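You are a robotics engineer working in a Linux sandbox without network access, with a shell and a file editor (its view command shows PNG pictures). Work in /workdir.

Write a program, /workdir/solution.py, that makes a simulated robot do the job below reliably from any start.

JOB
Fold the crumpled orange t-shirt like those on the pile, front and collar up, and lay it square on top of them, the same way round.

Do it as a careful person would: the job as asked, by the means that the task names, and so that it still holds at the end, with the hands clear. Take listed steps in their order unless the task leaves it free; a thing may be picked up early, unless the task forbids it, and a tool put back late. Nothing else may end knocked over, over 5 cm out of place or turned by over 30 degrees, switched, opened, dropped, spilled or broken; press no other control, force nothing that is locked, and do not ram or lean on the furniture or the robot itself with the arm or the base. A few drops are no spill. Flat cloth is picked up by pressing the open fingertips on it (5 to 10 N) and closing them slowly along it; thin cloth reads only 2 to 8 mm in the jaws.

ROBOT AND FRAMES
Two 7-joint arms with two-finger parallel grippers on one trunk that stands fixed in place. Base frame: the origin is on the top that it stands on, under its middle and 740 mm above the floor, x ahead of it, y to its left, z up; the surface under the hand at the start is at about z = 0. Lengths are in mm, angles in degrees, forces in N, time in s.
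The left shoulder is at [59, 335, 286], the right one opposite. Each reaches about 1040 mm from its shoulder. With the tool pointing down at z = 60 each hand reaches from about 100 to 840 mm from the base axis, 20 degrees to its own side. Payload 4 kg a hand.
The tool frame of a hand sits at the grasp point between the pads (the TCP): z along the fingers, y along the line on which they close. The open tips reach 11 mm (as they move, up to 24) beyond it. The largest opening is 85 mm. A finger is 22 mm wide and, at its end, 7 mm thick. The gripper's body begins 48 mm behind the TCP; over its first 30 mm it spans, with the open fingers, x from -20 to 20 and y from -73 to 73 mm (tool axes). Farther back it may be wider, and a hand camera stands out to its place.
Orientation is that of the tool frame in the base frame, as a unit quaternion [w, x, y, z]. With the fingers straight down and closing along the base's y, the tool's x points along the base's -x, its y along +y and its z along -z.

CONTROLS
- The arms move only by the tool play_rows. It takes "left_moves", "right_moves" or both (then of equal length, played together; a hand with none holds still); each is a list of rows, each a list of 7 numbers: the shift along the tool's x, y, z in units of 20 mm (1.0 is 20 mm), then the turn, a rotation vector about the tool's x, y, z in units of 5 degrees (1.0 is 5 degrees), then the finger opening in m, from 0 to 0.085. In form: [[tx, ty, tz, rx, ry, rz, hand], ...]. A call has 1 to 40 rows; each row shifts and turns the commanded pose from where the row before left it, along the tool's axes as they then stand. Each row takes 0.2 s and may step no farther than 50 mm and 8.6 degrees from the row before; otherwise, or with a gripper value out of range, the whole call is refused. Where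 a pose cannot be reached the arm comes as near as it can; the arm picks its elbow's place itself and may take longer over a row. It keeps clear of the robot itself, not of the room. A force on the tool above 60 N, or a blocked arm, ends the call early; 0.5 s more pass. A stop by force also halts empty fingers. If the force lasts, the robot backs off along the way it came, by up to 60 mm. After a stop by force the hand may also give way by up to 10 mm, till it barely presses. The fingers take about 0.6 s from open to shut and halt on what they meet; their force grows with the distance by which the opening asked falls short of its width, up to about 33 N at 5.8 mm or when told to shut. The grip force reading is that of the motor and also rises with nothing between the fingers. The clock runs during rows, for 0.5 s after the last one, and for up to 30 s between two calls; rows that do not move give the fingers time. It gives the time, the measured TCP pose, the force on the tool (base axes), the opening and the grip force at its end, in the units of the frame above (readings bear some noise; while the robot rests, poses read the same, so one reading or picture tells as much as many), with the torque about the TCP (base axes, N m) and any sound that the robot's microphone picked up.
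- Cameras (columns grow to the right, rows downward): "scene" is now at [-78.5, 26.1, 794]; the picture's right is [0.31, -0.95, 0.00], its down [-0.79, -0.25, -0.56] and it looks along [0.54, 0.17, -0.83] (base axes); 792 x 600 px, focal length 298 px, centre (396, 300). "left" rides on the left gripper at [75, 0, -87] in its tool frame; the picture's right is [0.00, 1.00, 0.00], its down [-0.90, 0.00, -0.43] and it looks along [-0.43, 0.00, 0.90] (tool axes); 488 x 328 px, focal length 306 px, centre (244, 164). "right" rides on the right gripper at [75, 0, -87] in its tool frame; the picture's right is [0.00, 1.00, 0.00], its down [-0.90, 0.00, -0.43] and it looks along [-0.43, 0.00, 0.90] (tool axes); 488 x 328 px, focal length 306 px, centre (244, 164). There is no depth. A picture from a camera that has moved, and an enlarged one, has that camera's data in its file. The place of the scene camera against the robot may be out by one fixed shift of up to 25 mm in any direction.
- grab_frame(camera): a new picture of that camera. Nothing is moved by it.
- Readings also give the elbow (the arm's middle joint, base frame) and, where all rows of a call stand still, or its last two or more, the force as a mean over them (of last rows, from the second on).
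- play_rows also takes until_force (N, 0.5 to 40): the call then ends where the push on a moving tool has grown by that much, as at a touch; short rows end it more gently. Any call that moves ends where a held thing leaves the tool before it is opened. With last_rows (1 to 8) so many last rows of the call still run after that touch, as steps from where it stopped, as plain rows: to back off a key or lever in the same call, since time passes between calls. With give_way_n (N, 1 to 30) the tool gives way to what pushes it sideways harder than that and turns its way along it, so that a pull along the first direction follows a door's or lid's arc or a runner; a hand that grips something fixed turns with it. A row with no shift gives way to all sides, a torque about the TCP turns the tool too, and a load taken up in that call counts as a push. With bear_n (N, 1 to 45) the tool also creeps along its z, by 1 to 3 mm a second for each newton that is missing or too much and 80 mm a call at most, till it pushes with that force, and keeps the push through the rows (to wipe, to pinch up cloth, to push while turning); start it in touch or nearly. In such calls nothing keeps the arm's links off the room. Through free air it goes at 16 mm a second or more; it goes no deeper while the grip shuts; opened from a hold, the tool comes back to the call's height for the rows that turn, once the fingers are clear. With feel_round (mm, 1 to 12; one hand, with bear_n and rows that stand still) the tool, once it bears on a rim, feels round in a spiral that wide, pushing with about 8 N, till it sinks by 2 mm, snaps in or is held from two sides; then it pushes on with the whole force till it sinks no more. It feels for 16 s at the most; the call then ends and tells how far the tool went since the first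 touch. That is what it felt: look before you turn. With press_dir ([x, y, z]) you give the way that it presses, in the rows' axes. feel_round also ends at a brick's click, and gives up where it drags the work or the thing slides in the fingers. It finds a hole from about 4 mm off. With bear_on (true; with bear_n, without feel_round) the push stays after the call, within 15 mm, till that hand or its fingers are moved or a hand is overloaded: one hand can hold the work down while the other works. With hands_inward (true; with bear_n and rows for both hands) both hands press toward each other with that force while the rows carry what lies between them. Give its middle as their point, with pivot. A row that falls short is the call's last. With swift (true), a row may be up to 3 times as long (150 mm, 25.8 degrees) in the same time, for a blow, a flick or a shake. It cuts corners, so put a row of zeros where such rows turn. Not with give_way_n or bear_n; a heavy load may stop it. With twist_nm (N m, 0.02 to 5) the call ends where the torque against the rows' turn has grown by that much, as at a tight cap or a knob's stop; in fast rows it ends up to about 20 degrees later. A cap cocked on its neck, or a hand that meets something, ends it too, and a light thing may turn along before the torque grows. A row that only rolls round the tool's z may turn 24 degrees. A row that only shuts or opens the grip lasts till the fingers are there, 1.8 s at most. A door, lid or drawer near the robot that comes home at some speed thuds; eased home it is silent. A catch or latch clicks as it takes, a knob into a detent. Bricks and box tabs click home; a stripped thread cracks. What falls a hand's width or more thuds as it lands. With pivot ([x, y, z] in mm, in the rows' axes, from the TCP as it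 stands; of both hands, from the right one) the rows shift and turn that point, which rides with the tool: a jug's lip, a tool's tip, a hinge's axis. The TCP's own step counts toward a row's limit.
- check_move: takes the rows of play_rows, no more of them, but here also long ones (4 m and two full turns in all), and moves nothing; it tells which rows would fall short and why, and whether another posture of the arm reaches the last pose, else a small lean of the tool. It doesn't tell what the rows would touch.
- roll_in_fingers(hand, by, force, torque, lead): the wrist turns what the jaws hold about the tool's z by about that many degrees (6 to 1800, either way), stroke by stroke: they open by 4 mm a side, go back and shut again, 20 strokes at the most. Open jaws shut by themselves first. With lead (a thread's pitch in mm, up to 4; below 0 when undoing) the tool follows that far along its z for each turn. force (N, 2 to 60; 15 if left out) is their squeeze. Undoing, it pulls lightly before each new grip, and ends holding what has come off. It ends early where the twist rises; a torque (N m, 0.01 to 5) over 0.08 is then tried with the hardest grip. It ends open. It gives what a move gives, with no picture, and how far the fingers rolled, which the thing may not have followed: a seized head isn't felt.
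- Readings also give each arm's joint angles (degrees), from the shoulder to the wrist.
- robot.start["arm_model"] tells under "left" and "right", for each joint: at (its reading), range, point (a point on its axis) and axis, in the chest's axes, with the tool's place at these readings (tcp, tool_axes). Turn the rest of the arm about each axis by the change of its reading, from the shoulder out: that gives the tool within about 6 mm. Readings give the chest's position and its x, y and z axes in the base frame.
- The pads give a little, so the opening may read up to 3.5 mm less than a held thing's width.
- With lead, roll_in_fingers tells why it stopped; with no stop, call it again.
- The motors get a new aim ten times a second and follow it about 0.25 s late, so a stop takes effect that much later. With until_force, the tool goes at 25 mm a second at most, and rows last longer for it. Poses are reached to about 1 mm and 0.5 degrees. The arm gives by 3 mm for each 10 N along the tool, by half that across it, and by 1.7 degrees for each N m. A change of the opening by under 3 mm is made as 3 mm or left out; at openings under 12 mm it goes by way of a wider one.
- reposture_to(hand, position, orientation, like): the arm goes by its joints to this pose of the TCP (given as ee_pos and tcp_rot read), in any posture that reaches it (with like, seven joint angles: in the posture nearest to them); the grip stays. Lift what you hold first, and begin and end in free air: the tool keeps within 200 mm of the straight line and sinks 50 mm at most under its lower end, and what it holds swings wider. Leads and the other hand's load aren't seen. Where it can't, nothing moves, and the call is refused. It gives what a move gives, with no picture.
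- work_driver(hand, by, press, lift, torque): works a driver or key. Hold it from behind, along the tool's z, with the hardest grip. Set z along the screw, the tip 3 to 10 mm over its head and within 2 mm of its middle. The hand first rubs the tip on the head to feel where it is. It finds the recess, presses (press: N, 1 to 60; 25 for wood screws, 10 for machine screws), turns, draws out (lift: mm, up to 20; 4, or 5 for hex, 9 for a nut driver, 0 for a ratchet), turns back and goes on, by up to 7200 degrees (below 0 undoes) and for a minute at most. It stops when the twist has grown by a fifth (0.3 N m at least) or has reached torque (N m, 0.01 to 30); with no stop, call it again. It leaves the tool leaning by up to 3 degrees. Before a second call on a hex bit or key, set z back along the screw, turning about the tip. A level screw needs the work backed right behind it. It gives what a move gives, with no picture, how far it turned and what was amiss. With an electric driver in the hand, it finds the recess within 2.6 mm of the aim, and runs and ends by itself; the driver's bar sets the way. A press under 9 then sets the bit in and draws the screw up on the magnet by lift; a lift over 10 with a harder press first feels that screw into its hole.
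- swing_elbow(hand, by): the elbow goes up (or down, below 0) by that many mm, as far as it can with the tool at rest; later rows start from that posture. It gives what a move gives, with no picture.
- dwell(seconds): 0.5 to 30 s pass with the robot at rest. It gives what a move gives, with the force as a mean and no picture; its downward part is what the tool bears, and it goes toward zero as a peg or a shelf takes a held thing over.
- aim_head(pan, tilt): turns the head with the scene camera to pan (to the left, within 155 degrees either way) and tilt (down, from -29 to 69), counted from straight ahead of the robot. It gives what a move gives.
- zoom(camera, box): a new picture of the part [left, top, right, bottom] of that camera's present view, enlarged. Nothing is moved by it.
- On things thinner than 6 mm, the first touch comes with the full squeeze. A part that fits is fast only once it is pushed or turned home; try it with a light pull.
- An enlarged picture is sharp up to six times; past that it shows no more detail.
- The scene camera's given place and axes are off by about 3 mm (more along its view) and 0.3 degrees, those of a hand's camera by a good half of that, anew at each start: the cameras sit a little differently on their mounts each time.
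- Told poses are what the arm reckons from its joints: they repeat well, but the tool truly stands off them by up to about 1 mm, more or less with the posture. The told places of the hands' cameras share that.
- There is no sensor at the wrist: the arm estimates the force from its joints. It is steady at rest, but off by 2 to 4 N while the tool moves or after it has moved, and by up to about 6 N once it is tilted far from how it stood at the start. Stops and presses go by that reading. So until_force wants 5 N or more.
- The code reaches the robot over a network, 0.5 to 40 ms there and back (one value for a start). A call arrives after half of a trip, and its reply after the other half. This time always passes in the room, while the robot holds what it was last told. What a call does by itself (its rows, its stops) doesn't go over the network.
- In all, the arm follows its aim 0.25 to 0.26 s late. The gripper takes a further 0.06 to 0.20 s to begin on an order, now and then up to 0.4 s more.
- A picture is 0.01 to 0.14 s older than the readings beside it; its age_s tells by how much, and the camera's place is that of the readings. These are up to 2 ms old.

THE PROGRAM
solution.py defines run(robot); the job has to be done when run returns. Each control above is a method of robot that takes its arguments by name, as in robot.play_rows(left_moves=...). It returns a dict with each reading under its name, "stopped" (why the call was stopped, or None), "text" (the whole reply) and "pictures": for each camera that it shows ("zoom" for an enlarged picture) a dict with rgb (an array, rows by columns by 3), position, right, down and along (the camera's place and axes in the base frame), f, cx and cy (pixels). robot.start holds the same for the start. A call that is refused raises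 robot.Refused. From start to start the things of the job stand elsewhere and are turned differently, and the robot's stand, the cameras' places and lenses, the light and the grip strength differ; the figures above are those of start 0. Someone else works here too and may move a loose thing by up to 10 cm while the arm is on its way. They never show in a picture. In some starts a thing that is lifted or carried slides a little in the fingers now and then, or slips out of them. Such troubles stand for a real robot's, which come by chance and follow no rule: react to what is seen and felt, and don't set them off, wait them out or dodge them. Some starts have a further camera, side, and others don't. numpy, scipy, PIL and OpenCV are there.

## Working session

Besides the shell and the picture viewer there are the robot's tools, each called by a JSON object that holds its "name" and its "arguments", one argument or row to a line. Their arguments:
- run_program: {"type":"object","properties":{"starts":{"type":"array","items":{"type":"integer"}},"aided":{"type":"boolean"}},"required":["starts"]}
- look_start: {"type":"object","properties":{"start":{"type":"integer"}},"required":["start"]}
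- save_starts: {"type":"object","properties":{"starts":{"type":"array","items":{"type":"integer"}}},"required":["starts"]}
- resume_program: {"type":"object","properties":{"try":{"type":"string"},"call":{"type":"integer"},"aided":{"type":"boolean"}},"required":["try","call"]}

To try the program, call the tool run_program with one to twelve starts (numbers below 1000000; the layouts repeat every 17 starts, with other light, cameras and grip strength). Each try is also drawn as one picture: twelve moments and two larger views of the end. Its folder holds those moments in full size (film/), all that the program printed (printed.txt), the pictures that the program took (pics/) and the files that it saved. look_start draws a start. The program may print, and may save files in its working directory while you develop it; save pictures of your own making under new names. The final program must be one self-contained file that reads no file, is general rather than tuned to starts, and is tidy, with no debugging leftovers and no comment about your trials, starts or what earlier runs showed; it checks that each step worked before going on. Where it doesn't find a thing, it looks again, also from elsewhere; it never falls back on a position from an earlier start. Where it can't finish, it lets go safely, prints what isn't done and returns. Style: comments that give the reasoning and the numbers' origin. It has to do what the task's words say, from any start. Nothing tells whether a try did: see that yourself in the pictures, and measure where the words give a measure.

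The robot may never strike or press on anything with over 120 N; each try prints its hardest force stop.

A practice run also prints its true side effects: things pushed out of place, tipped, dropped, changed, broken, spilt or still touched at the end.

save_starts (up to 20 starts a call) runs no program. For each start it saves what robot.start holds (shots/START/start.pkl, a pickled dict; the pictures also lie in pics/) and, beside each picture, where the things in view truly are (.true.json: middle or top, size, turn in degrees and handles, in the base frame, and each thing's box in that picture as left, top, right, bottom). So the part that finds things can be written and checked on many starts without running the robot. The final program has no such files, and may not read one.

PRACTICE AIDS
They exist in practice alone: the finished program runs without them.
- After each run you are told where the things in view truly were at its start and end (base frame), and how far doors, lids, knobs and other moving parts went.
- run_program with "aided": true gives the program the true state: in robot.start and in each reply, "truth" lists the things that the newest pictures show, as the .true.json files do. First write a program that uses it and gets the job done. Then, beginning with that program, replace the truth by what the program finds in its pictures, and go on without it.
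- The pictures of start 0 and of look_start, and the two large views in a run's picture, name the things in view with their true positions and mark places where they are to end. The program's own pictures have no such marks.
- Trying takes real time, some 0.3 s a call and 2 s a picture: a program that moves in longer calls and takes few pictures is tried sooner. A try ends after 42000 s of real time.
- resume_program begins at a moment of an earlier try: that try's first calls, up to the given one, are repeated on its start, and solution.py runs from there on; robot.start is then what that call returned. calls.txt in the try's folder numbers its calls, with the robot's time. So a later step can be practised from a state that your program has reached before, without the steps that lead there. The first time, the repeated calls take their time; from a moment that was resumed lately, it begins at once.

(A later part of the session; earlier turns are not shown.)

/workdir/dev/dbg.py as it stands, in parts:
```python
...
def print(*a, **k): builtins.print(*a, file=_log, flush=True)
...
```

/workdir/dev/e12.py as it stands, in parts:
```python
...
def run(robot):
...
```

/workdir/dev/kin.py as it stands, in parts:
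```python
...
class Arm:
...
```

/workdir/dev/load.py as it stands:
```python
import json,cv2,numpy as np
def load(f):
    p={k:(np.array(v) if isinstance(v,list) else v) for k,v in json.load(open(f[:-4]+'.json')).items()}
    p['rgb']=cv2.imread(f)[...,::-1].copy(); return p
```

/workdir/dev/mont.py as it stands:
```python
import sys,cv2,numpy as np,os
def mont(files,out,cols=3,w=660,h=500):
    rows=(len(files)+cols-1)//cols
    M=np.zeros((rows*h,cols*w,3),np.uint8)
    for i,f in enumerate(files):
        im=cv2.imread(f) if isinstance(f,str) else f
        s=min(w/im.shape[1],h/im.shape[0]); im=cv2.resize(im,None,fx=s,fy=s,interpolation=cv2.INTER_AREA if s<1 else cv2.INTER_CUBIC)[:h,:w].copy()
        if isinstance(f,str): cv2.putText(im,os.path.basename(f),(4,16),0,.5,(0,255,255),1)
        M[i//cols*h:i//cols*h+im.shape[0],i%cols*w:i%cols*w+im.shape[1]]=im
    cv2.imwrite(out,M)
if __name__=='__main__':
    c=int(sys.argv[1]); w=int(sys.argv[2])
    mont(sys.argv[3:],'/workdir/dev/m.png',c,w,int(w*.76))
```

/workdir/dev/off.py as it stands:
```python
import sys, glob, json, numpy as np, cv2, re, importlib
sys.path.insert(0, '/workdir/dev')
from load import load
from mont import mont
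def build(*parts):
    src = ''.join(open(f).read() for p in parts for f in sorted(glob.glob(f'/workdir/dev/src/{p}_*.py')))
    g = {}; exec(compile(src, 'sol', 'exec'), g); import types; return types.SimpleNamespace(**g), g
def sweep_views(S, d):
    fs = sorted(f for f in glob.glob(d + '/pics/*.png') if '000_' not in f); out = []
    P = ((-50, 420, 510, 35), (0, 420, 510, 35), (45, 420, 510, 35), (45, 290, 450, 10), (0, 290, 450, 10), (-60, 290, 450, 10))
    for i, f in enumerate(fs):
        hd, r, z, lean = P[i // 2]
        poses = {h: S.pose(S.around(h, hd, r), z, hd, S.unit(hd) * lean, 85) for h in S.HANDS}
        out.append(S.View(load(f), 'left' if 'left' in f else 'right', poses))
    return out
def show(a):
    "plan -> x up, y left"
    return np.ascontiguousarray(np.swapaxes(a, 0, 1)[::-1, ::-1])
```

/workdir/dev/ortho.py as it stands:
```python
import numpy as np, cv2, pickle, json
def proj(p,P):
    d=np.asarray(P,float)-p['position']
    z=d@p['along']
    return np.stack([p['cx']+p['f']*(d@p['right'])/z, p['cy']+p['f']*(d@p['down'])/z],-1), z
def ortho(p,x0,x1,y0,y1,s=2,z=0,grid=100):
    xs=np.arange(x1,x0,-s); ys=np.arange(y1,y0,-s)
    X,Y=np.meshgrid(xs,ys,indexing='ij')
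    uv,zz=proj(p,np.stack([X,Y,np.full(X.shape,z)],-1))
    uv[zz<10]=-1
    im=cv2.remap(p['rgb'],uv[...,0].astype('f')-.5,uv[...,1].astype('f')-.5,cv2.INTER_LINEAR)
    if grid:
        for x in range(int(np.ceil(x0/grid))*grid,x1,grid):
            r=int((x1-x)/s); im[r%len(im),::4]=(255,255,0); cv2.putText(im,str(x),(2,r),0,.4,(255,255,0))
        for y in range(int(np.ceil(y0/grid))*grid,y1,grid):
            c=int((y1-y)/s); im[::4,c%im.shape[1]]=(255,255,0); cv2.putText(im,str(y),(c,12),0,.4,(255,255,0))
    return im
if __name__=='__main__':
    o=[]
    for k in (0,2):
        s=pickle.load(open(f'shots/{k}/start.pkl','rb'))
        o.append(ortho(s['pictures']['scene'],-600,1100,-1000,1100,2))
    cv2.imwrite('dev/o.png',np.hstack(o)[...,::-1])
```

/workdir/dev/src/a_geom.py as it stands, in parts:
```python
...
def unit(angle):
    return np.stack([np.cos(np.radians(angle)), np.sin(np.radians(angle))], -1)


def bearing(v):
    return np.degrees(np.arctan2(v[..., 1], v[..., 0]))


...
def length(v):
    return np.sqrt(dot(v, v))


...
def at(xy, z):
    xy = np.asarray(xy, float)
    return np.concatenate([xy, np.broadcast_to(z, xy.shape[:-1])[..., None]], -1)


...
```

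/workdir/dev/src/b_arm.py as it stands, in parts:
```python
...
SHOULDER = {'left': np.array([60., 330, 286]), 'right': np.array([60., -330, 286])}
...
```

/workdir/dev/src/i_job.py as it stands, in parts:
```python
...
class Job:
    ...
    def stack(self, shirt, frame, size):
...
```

```bash
cd /workdir/dev && cat > k2.py <<'EOF'
import pickle, numpy as np
from kin import Arm, Rot
from scipy.optimize import least_squares
np.set_printoptions(precision=3, suppress=True, linewidth=200)
D = []
for k in (2, 9):
    st = pickle.load(open(f'../shots/{k}/start.pkl', 'rb')); C = pickle.load(open(f'../runs/020_start{k}/calls.pkl', 'rb'))
    for (n0, k0, r0), (n, kk, r) in zip(C, C[1:]):
        if n != 'play_rows': continue
        for h in ('left', 'right'):
            if h + '_moves' in kk: D.append((Arm(st, h), h, np.array(r0[h + '_joint angles']), np.array(kk[h + '_moves']), np.array(r[h + '_joint angles']), np.array(st[h + '_joint angles'])))
print(len(D), sum(len(d[3]) for d in D))
N = len(D); M = max(len(d[3]) for d in D)
PT = np.array([d[0].pt for d in D]); AX = np.array([d[0].ax for d in D]); Q0 = np.array([d[0].q0 for d in D]); TCP = np.array([d[0].tcp for d in D]); R0 = np.array([d[0].R for d in D])
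rows = np.zeros((N, M, 7)); act = np.zeros((N, M))
for i, d in enumerate(D): rows[i, :len(d[3])] = d[3]; act[i, :len(d[3])] = 1
qs = np.array([d[2] for d in D]); qe = np.array([d[4] for d in D]); sg = np.array([1 if d[1] == 'right' else -1 for d in D]); qi = np.array([d[5] for d in D])
def fk(q):
    R = np.tile(np.eye(3), (N, 1, 1)); t = np.zeros((N, 3)); P = []; A = []
    for i in range(7):
        P.append((R @ PT[:, i, :, None])[..., 0] + t); A.append((R @ AX[:, i, :, None])[..., 0])
        r = Rot.from_rotvec(AX[:, i] * np.radians(q[:, i] - Q0[:, i])[:, None]).as_matrix()
        t = t + (R @ (PT[:, i] - (r @ PT[:, i, :, None])[..., 0])[..., None])[..., 0]; R = R @ r
    return (R @ TCP[..., None])[..., 0] + t, R @ R0, np.stack(P, 1), np.stack(A, 1)
def sim(w, g, rest):
    q = qs.copy(); p, R = fk(q)[:2]
    for m in range(M):
        for sub in range(2):
            p = p + (R @ rows[:, m, :3, None])[..., 0] * 10; R = R @ Rot.from_rotvec(rows[:, m, 3:6] * 2.5, degrees=True).as_matrix()
            x, Rx, P, A = fk(q)
            e = np.c_[(p - x) / 1000, Rot.from_matrix(R @ Rx.transpose(0, 2, 1)).as_rotvec()]
            J = np.concatenate([np.cross(A, x[:, None] - P) / 1000, A], 2).transpose(0, 2, 1)
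            Ji = (w[:, None] * J.transpose(0, 2, 1)) @ np.linalg.inv((J * w) @ J.transpose(0, 2, 1) + 1e-6 * np.eye(6))
            pull = g * np.radians(rest(q) - q) * (act[:, m] * (abs(rows[:, :, :6]).max((1, 2)) > 0))[:, None]
            q = q + np.degrees(((Ji @ e[..., None]) + (np.eye(7) - Ji @ J) @ pull[..., None])[..., 0])
    return q
def rep(name, q):
    el = np.linalg.norm(fk(q)[2][:, 3] - fk(qe)[2][:, 3], axis=1); print(name, 'q rms', np.sqrt(((q - qe) ** 2).mean(0)), 'elbow err', np.percentile(el, [50, 90, 100]))
if __name__ == '__main__':
    rep('plain', sim(np.ones(7), np.zeros(7), lambda q: q))
    for name, rest in (('zero', lambda q: 0 * q), ('init', lambda q: qi)):
        f = lambda x: (sim(np.r_[1, np.exp(x[:6])], x[6:13], rest) - qe)[:, [0, 2, 4]].ravel()
        r = least_squares(f, np.zeros(13), loss='soft_l1', f_scale=3, max_nfev=12, x_scale=np.r_[[1] * 6, [.01] * 7]); print(np.exp(r.x[:6]), r.x[6:]); rep(name, sim(np.r_[1, np.exp(r.x[:6])], r.x[6:13], rest))
EOF
time python3 k2.py
```

```text
114 2052
plain q rms [2.865 0.82  3.877 1.096 1.44  0.54  1.77 ] elbow err [ 3.129 12.453 70.706]
[2.293 0.992 0.562 0.992 0.668 0.972] [ 0.    -0.039  0.002 -0.003 -0.002  0.002  0.   ]
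zero q rms [2.737 0.831 3.678 1.098 1.397 0.557 1.689] elbow err [ 3.191 12.484 68.684]
[2.574 0.988 0.55  0.979 0.665 0.977] [ 0.     0.012  0.001  0.008 -0.003 -0.01   0.   ]
init q rms [2.746 0.819 3.678 1.099 1.382 0.556 1.661] elbow err [ 3.044 12.071 68.758]
real	0m12.647s
user	0m12.754s
sys	0m0.047s
```

```bash
cd /workdir/dev && grep -E "reposture" -B1 ../runs/020_start2/calls.txt | head; python3 - <<'EOF'
import subprocess, cv2, numpy as np
rows = []
for k, a, b in ((0, 2, 3), (14, 2, 4), (21, 2, 5), (19, 2, 7), (19, 12, 15), (9, 2, 6)):
    subprocess.run(['python3', 'steps.py', f'019_start{k}', '6', str(a), str(b)]); rows.append(cv2.imread('m.png'))
cv2.imwrite('m.png', np.vstack(rows))
EOF
```

```text
1 2.7 s play_rows
2 11.3 s reposture_to
3 19.0 s reposture_to
```

View /workdir/dev/m.png

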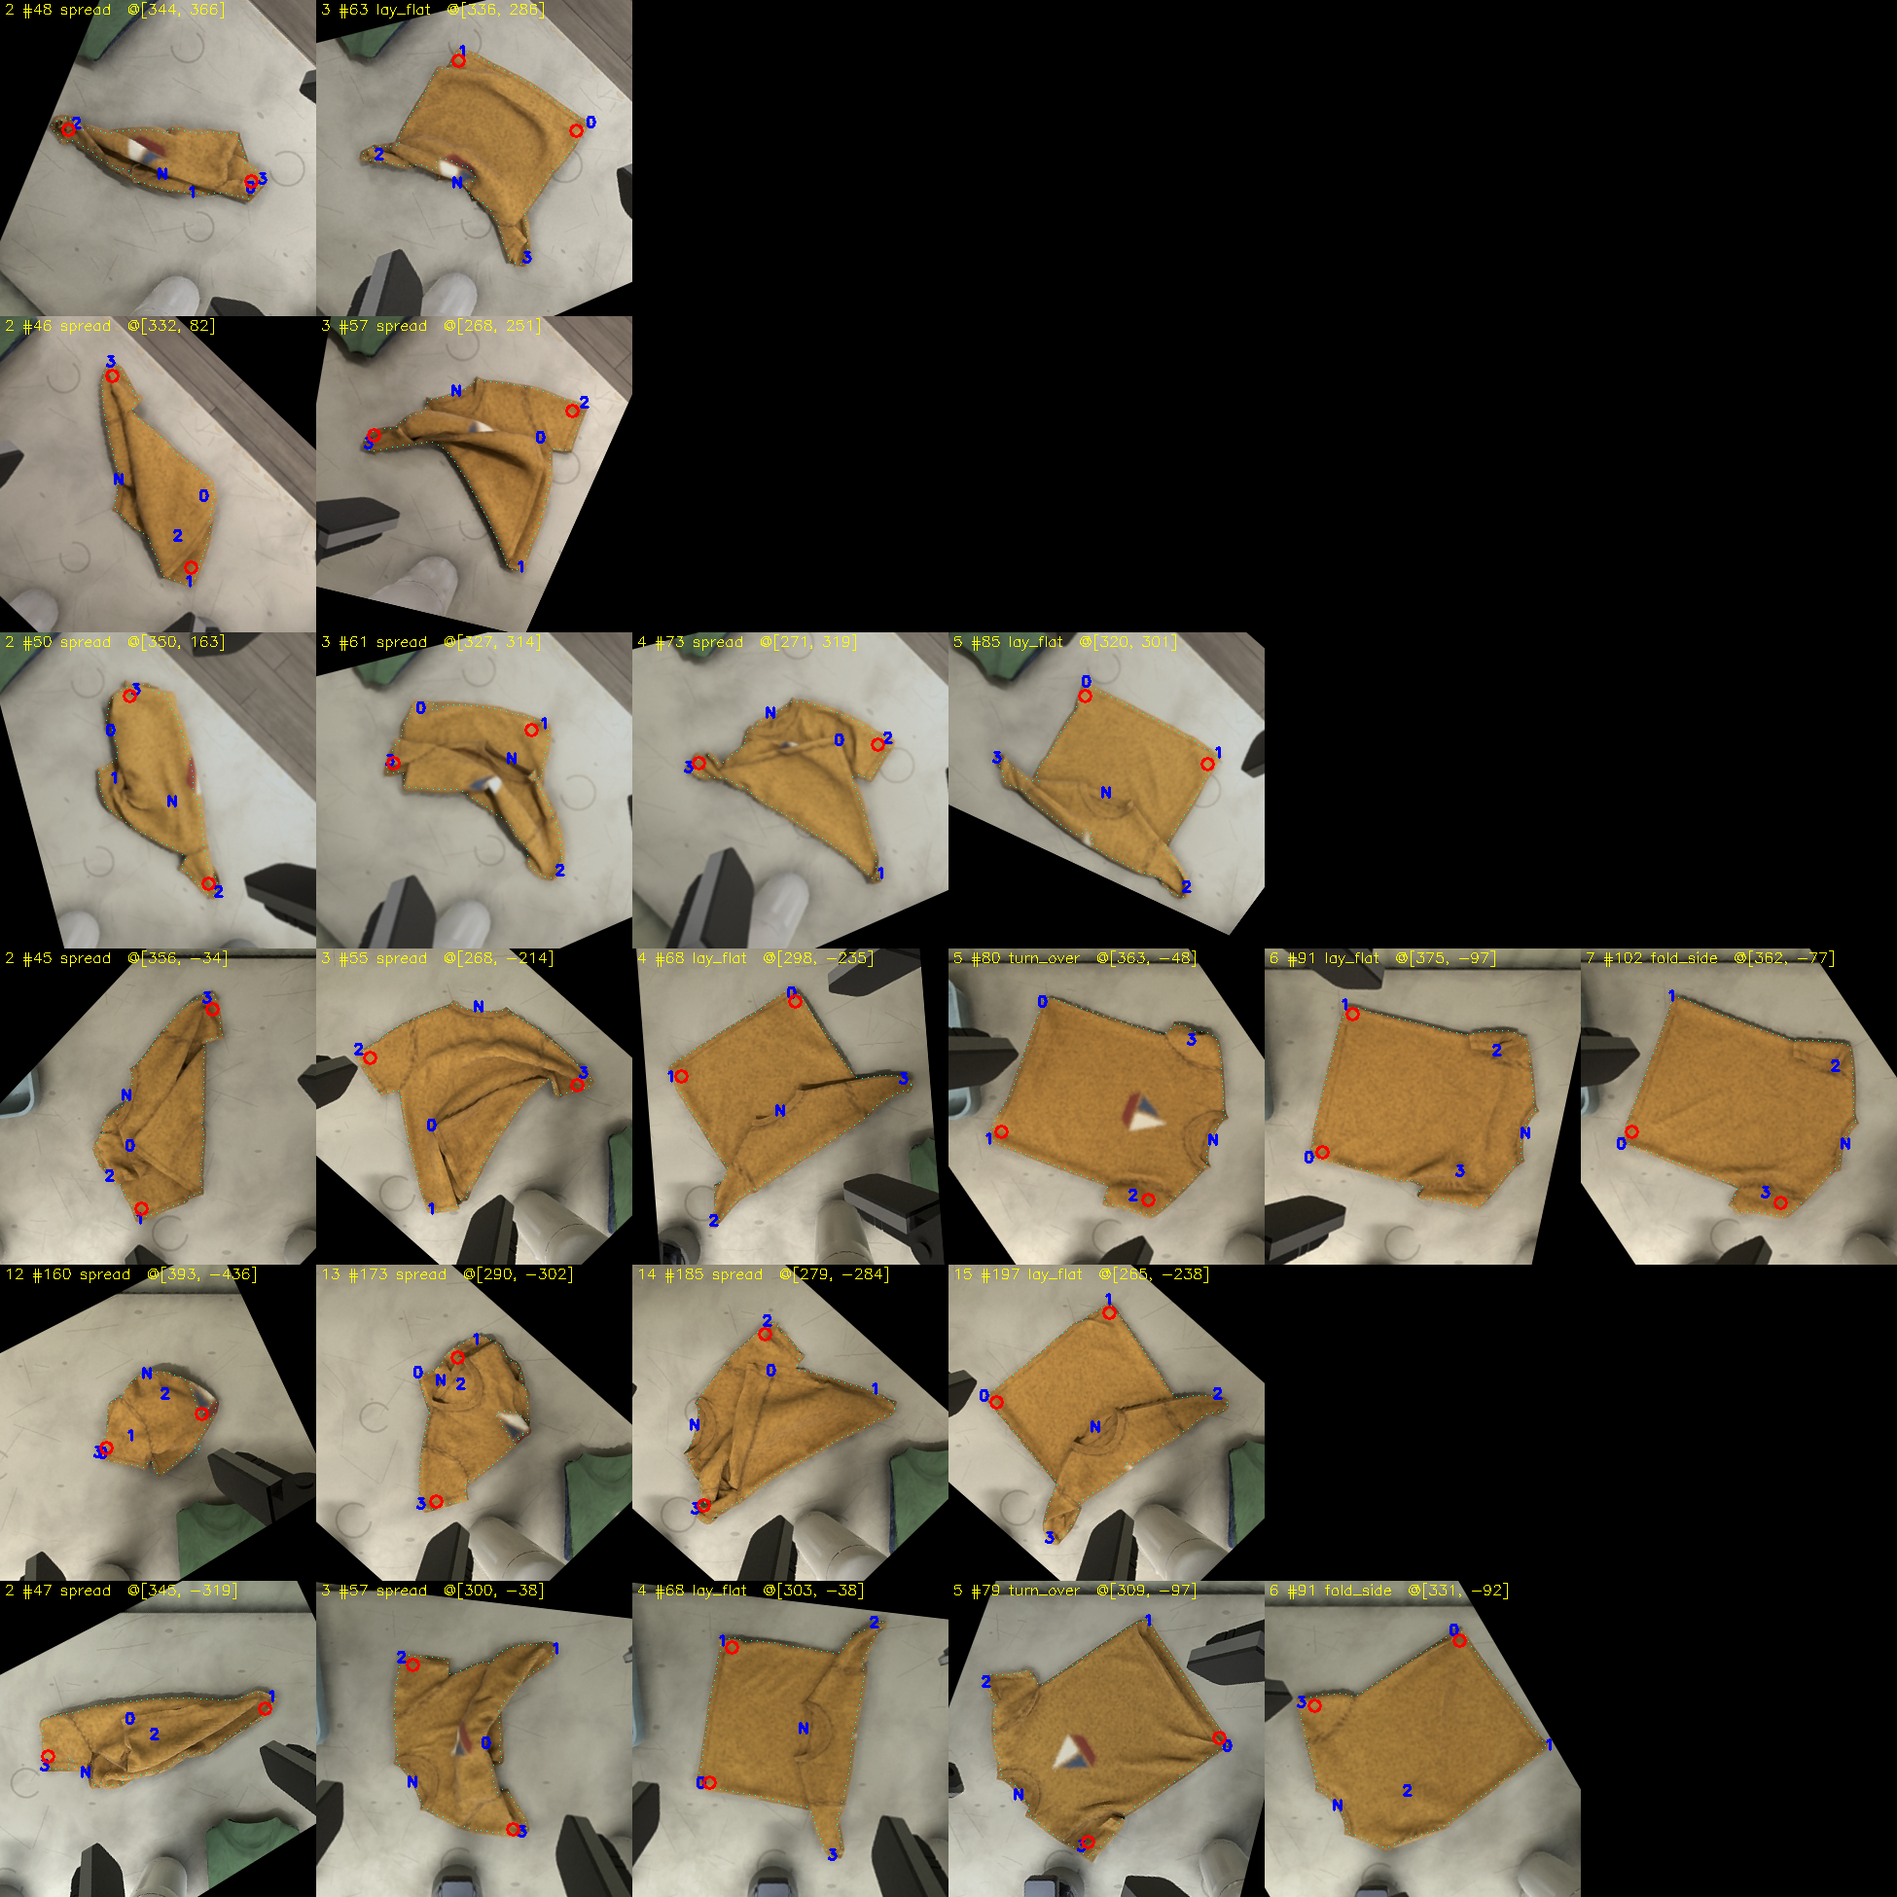

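```bash
cd /workdir/dev && python3 - <<'EOF'
import subprocess, cv2, numpy as np, os
rows = []; os.environ['SZ'] = '540'
for k, a, b in ((19, 7, 10), (9, 6, 7)):
    subprocess.run(['python3', 'steps.py', f'019_start{k}', '4', str(a), str(b)]); rows.append(cv2.imread('m.png'))
cv2.imwrite('m.png', np.vstack(rows))
EOF
awk '/fold_side/{f=1} f' ../runs/019_start19/log.txt | head -48 | grep -v " pic " | sed 's/ q\[[^]]*\]//g' | cut -c1-190
```

```text
-- do ['fold_side'] rating 2.0 {'step': 25}
#104 [1631s t=217.6 cpu0.1] approach16  [312,137,121] F[0,-1,1] o39.6 g0 | [167,-159,120] F[0,2,3] o38.8 g0
   aim left [310. 140.   2. 430.   4.   6.  39.] moved -4
   aim right [ 167. -162.    2.  430.   -3.  -14.   39.] moved 0
#107 [1638s t=219.1 cpu0.0] pinch4  [290,144,25] F[0,0,2] o39.6 g0 | [151,-149,26] F[0,1,3] o38.8 g0
#108 [1658s t=221.0 cpu0.0] pinch7  [309,137,27] F[-3,2,6] o3.2 g27 | [168,-157,28] F[-1,2,4] o4.8 g4
#109 [1667s t=221.8 cpu0.0] pinch1  [309,137,27] F[-3,2,6] o3.2 g27 | [168,-157,28] F[-2,2,5] o4.8 g3
#110 [1687s t=223.8 cpu0.0] perform7  [366,120,33] F[-1,1,3] o3.2 g27 | [283,-200,33] F[0,1,2] o4.8 g4
#111 [1705s t=225.7 cpu0.0] release7  [400,108,102] F[0,1,-1] o16.0 g0 | [316,-212,104] F[0,0,1] o15.6 g0
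== step after call 111 things [(array([466., 351.]), 675), (array([ 107., -555.]), 398)]
#112 [1708s t=228.3 cpu0.1] look_at9  [321,-70,421] F[0,0,1] o84.8 g0 | [389,-250,499] F[-2,-2,0] o85.2 g0
squared [ 400. -106.  162.] [249. 421.] 26.597784220029723 False
side 1 [435. 106. 160.] 7.0937967 [74. 75. 82. 84. 86. 87. 87. 85. 85. 85. 85. 83.]
-- do ['fold_side', 'fold'] rating 0.1 {'step': 25}
#115 [1713s t=234.2 cpu0.1] approach22  [558,46,120] F[0,1,0] o40.8 g0 | [467,-279,120] F[0,0,0] o38.0 g0
   aim left [553.  48.   2. 250.  -2.   1.  39.] moved 3
   aim right [ 461. -277.    2.  250.   -2.    1.   39.] moved 6
#118 [1720s t=235.6 cpu0.0] pinch4  [572,42,24] F[-2,1,3] o40.8 g0 | [480,-283,26] F[-2,0,5] o38.0 g1
#119 [1743s t=237.6 cpu0.0] pinch7  [556,47,26] F[2,-1,7] o2.4 g33 | [464,-278,28] F[0,-1,5] o6.0 g3
#120 [1753s t=238.3 cpu0.0] pinch1  [556,47,26] F[2,-2,8] o2.4 g32 | [464,-278,28] F[0,-1,5] o6.0 g4
#121 [1774s t=240.1 cpu0.0] perform6  [496,70,32] F[0,0,2] o2.4 g33 | [362,-240,34] F[0,-1,6] o3.2 g32
#122 [1796s t=242.8 cpu0.0] release7  [464,82,101] F[-1,1,0] o16.4 g0 | [328,-228,103] F[-1,0,0] o16.4 g0
== step after call 122 things [(array([466., 351.]), 675), (array([ 107., -555.]), 398)]
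#123 [1798s t=245.3 cpu0.1] look_at10  [324,-67,500] F[1,1,0] o84.8 g0 | [325,-267,421] F[-2,0,-1] o85.2 g0
squared [359. -90. 162.] [171. 425.] 14.117810872967084 False
-- do ['halve', 'fold'] rating 0.5 {'step': 32}
#125 [1801s t=249.6 cpu0.1] approach14  [238,-242,122] F[0,2,1] o38.8 g0 | [371,-277,121] F[-1,-1,1] o38.8 g0
   aim left [ 236. -237.    3.  162.   -5.    8.   39.] moved 0
   aim right [ 369. -279.    3.  342.   -5.    8.   39.] moved -5
#128 [1809s t=251.1 cpu0.0] pinch4  [233,-259,26] F[-2,1,6] o38.8 g0 | [365,-302,26] F[0,-1,5] o39.2 g1
#129 [1832s t=252.8 cpu0.0] pinch6  [238,-241,28] F[0,-2,4] o2.4 g33 | [371,-284,28] F[-1,-2,8] o3.2 g33
#130 [1925s t=257.0 cpu0.0] perform17  [320,21,169] F[0,0,2] o2.4 g32 | [455,-34,174] F[-2,0,0] o3.2 g33
trouble: a move ended early: a hand fell short
#131 [1950s t=258.1 cpu0.0] let_go2  [320,22,119] F[0,0,4] o2.4 g33 | [455,-34,119] F[-1,1,1] o2.8 g33
#132 [1968s t=259.3 cpu0.0] let_go1  [320,22,118] F[-1,0,2] o39.2 g0 | [455,-34,118] F[-1,1,1] o38.8 g0
#133 [1975s t=260.3 cpu0.0] let_go2  [319,21,166] F[0,1,0] o39.2 g0 | [455,-34,165] F[0,0,1] o38.8 g0
== step after call 133 things [(array([467., 340.]), 683), (array([ 107., -555.]), 398)]
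#134 [1977s t=262.2 cpu0.1] look_at6  [290,-7,260] F[0,0,0] o85.2 g0 | [384,-79,421] F[0,0,0] o85.2 g0
```

View /workdir/dev/m.png

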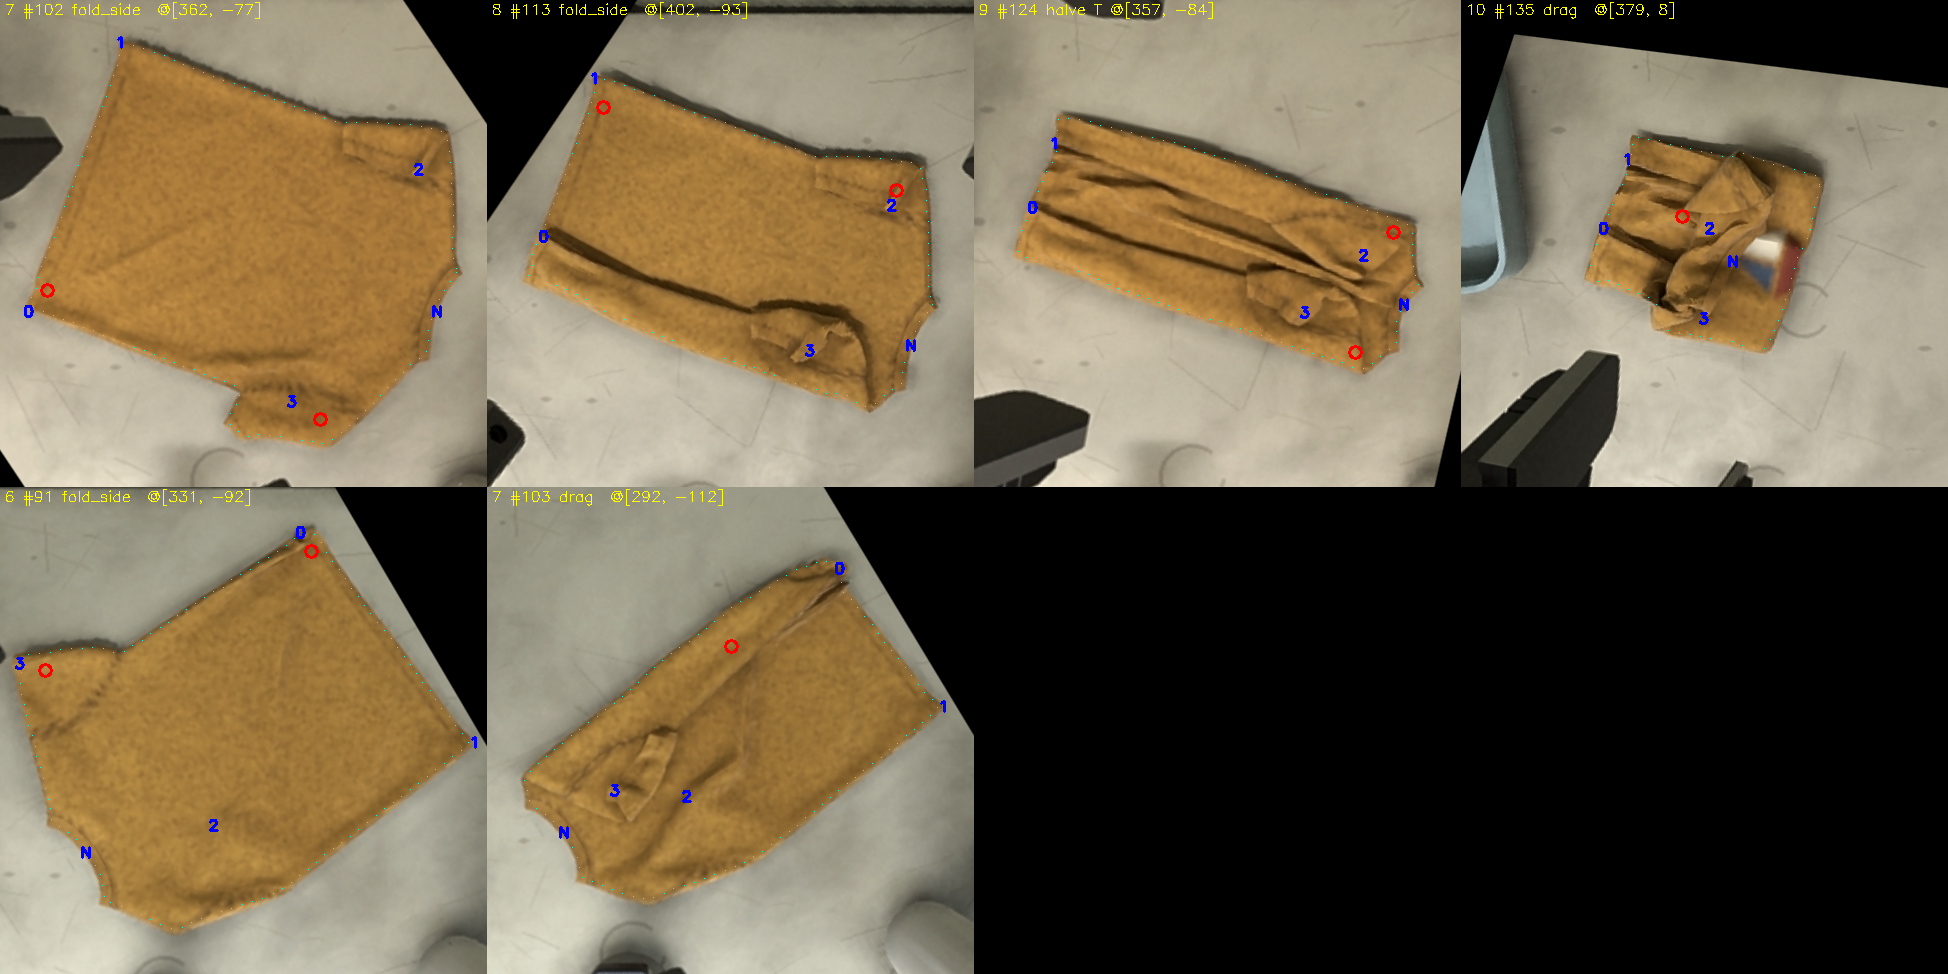

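```bash
cd /workdir/dev && cat > k3.py <<'EOF'
from off import *
import pickle
from kin import Arm
S, g = build('[a-c]'); np.set_printoptions(precision=0, suppress=True, linewidth=250)
st = pickle.load(open('../shots/0/start.pkl', 'rb')); rng = np.random.default_rng(0)
for h in S.HANDS:
    A = Arm(st, h); print(h, A.lim.tolist())
    for i in range(4):
        q = np.array([rng.uniform(-60, 60), rng.uniform(10, 40), 0, rng.uniform(60, 100), rng.uniform(-30, 30), rng.uniform(40, 80), rng.uniform(-120, 120)])
        p, R, P, ax = A.fk(q); x, y, z = R.T
        wrist = p - 310 * z; line = wrist - S.SHOULDER[h]; fore = wrist - P[3]; fore /= S.length(fore); n = S.at(S.unit(S.bearing(line) + 90), 0)
        print(q, 'head', round(S.bearing(line)), 'roll', round(np.degrees(np.arctan2(fore @ y, fore @ x))), 'twist', round(np.degrees(np.arctan2(z @ n, z @ np.cross(n, fore)))), P[3], P[1])
EOF
python3 k3.py
```

```text
left [[-175.0, 175.0], [-126.0, 126.0], [-175.0, 175.0], [2.0, 145.0], [-175.0, 175.0], [-117.0, 117.0], [-175.0, 175.0]]
[ 16.  18.   0.  62. -29.  73.  99.] head -17 roll -98 twist -29 [187. 298. 686.] [ 61. 335. 286.]
[  13.   32.    0.   82.   26.   73. -119.] head -13 roll 121 twist 26 [278. 286. 643.] [ 61. 335. 286.]
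[ 43.  11.   0.  89. -19.  75.  10.] head -43 roll -9 twist -19 [122. 279. 699.] [ 63. 334. 286.]
[-24.  23.   0.  61. -23.  67.  35.] head 24 roll -34 twist -22 [206. 401. 674.] [ 58. 335. 286.]
right [[-175.0, 175.0], [-126.0, 126.0], [-175.0, 175.0], [2.0, 145.0], [-175.0, 175.0], [-117.0, 117.0], [-175.0, 175.0]]
[ 14.  22.   0. 100.  29.  67.  36.] head 14 roll 35 twist -29 [ 211. -298.  677.] [  61. -335.  286.]
[ 23.  22.   0.  65.  13.  61. -46.] head 23 roll -47 twist -13 [ 205. -275.  677.] [  62. -335.  286.]
[ -2.  37.   0.  97.  -9.  63. -43.] head -2 roll -44 twist 9 [ 311. -343.  623.] [  60. -335.  286.]
[11. 20.  0. 76. 23. 49. 30.] head 12 roll 28 twist -24 [ 203. -307.  681.] [  61. -335.  286.]
```

```bash
cd /workdir && grep -h "thing {" runs/019_*/log.txt | sed 's/.*name.: //' | cut -c1-110 | sort | uniq -c | sort -k2 | head -40; cp -r dev/src dev/src_019
```

```text
      2 'folded small t-shirt', 'centre': [128.0, -563.0, 10.0], 'size': [189.0, 229.0, 21.0], 'yaw': -91.0, 'tilt': 0
      2 'folded small t-shirt', 'centre': [129.0, -555.0, 31.0], 'size': [189.0, 229.0, 21.0], 'yaw': -89.0, 'tilt': 0
      1 'folded small t-shirt', 'centre': [619.0, 448.0, 31.0], 'size': [189.0, 229.0, 21.0], 'yaw': 46.0, 'tilt': 0, 
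      1 'folded small t-shirt', 'centre': [626.0, 454.0, 10.0], 'size': [189.0, 229.0, 21.0], 'yaw': 44.0, 'tilt': 0, 
      6 'folded small t-shirt', 'centre': [655.0, 484.0, 31.0], 'size': [189.0, 229.0, 21.0], 'yaw': 46.0, 'tilt': 0, 
      6 'folded small t-shirt', 'centre': [661.0, 489.0, 10.0], 'size': [189.0, 229.0, 21.0], 'yaw': 44.0, 'tilt': 0, 
      1 'folded small t-shirt', 'centre': [78.0, -513.0, 10.0], 'size': [189.0, 229.0, 21.0], 'yaw': -91.0, 'tilt': 0,
      1 'folded small t-shirt', 'centre': [79.0, -505.0, 31.0], 'size': [189.0, 229.0, 21.0], 'yaw': -89.0, 'tilt': 0,
      4 'shallow wash basket', 'centre': [-211.0, 83.0, 28.0], 'size': [240.0, 260.0, 55.0], 'yaw': 53.0, 'tilt': 0, '
      1 'shallow wash basket', 'centre': [-246.0, 48.0, 28.0], 'size': [240.0, 260.0, 55.0], 'yaw': 53.0, 'tilt': 0, '
      1 'shallow wash basket', 'centre': [408.0, 390.0, 28.0], 'size': [240.0, 260.0, 55.0], 'yaw': -82.0, 'tilt': 0, 
      2 'shallow wash basket', 'centre': [458.0, 340.0, 28.0], 'size': [240.0, 260.0, 55.0], 'yaw': -82.0, 'tilt': 0, 
```

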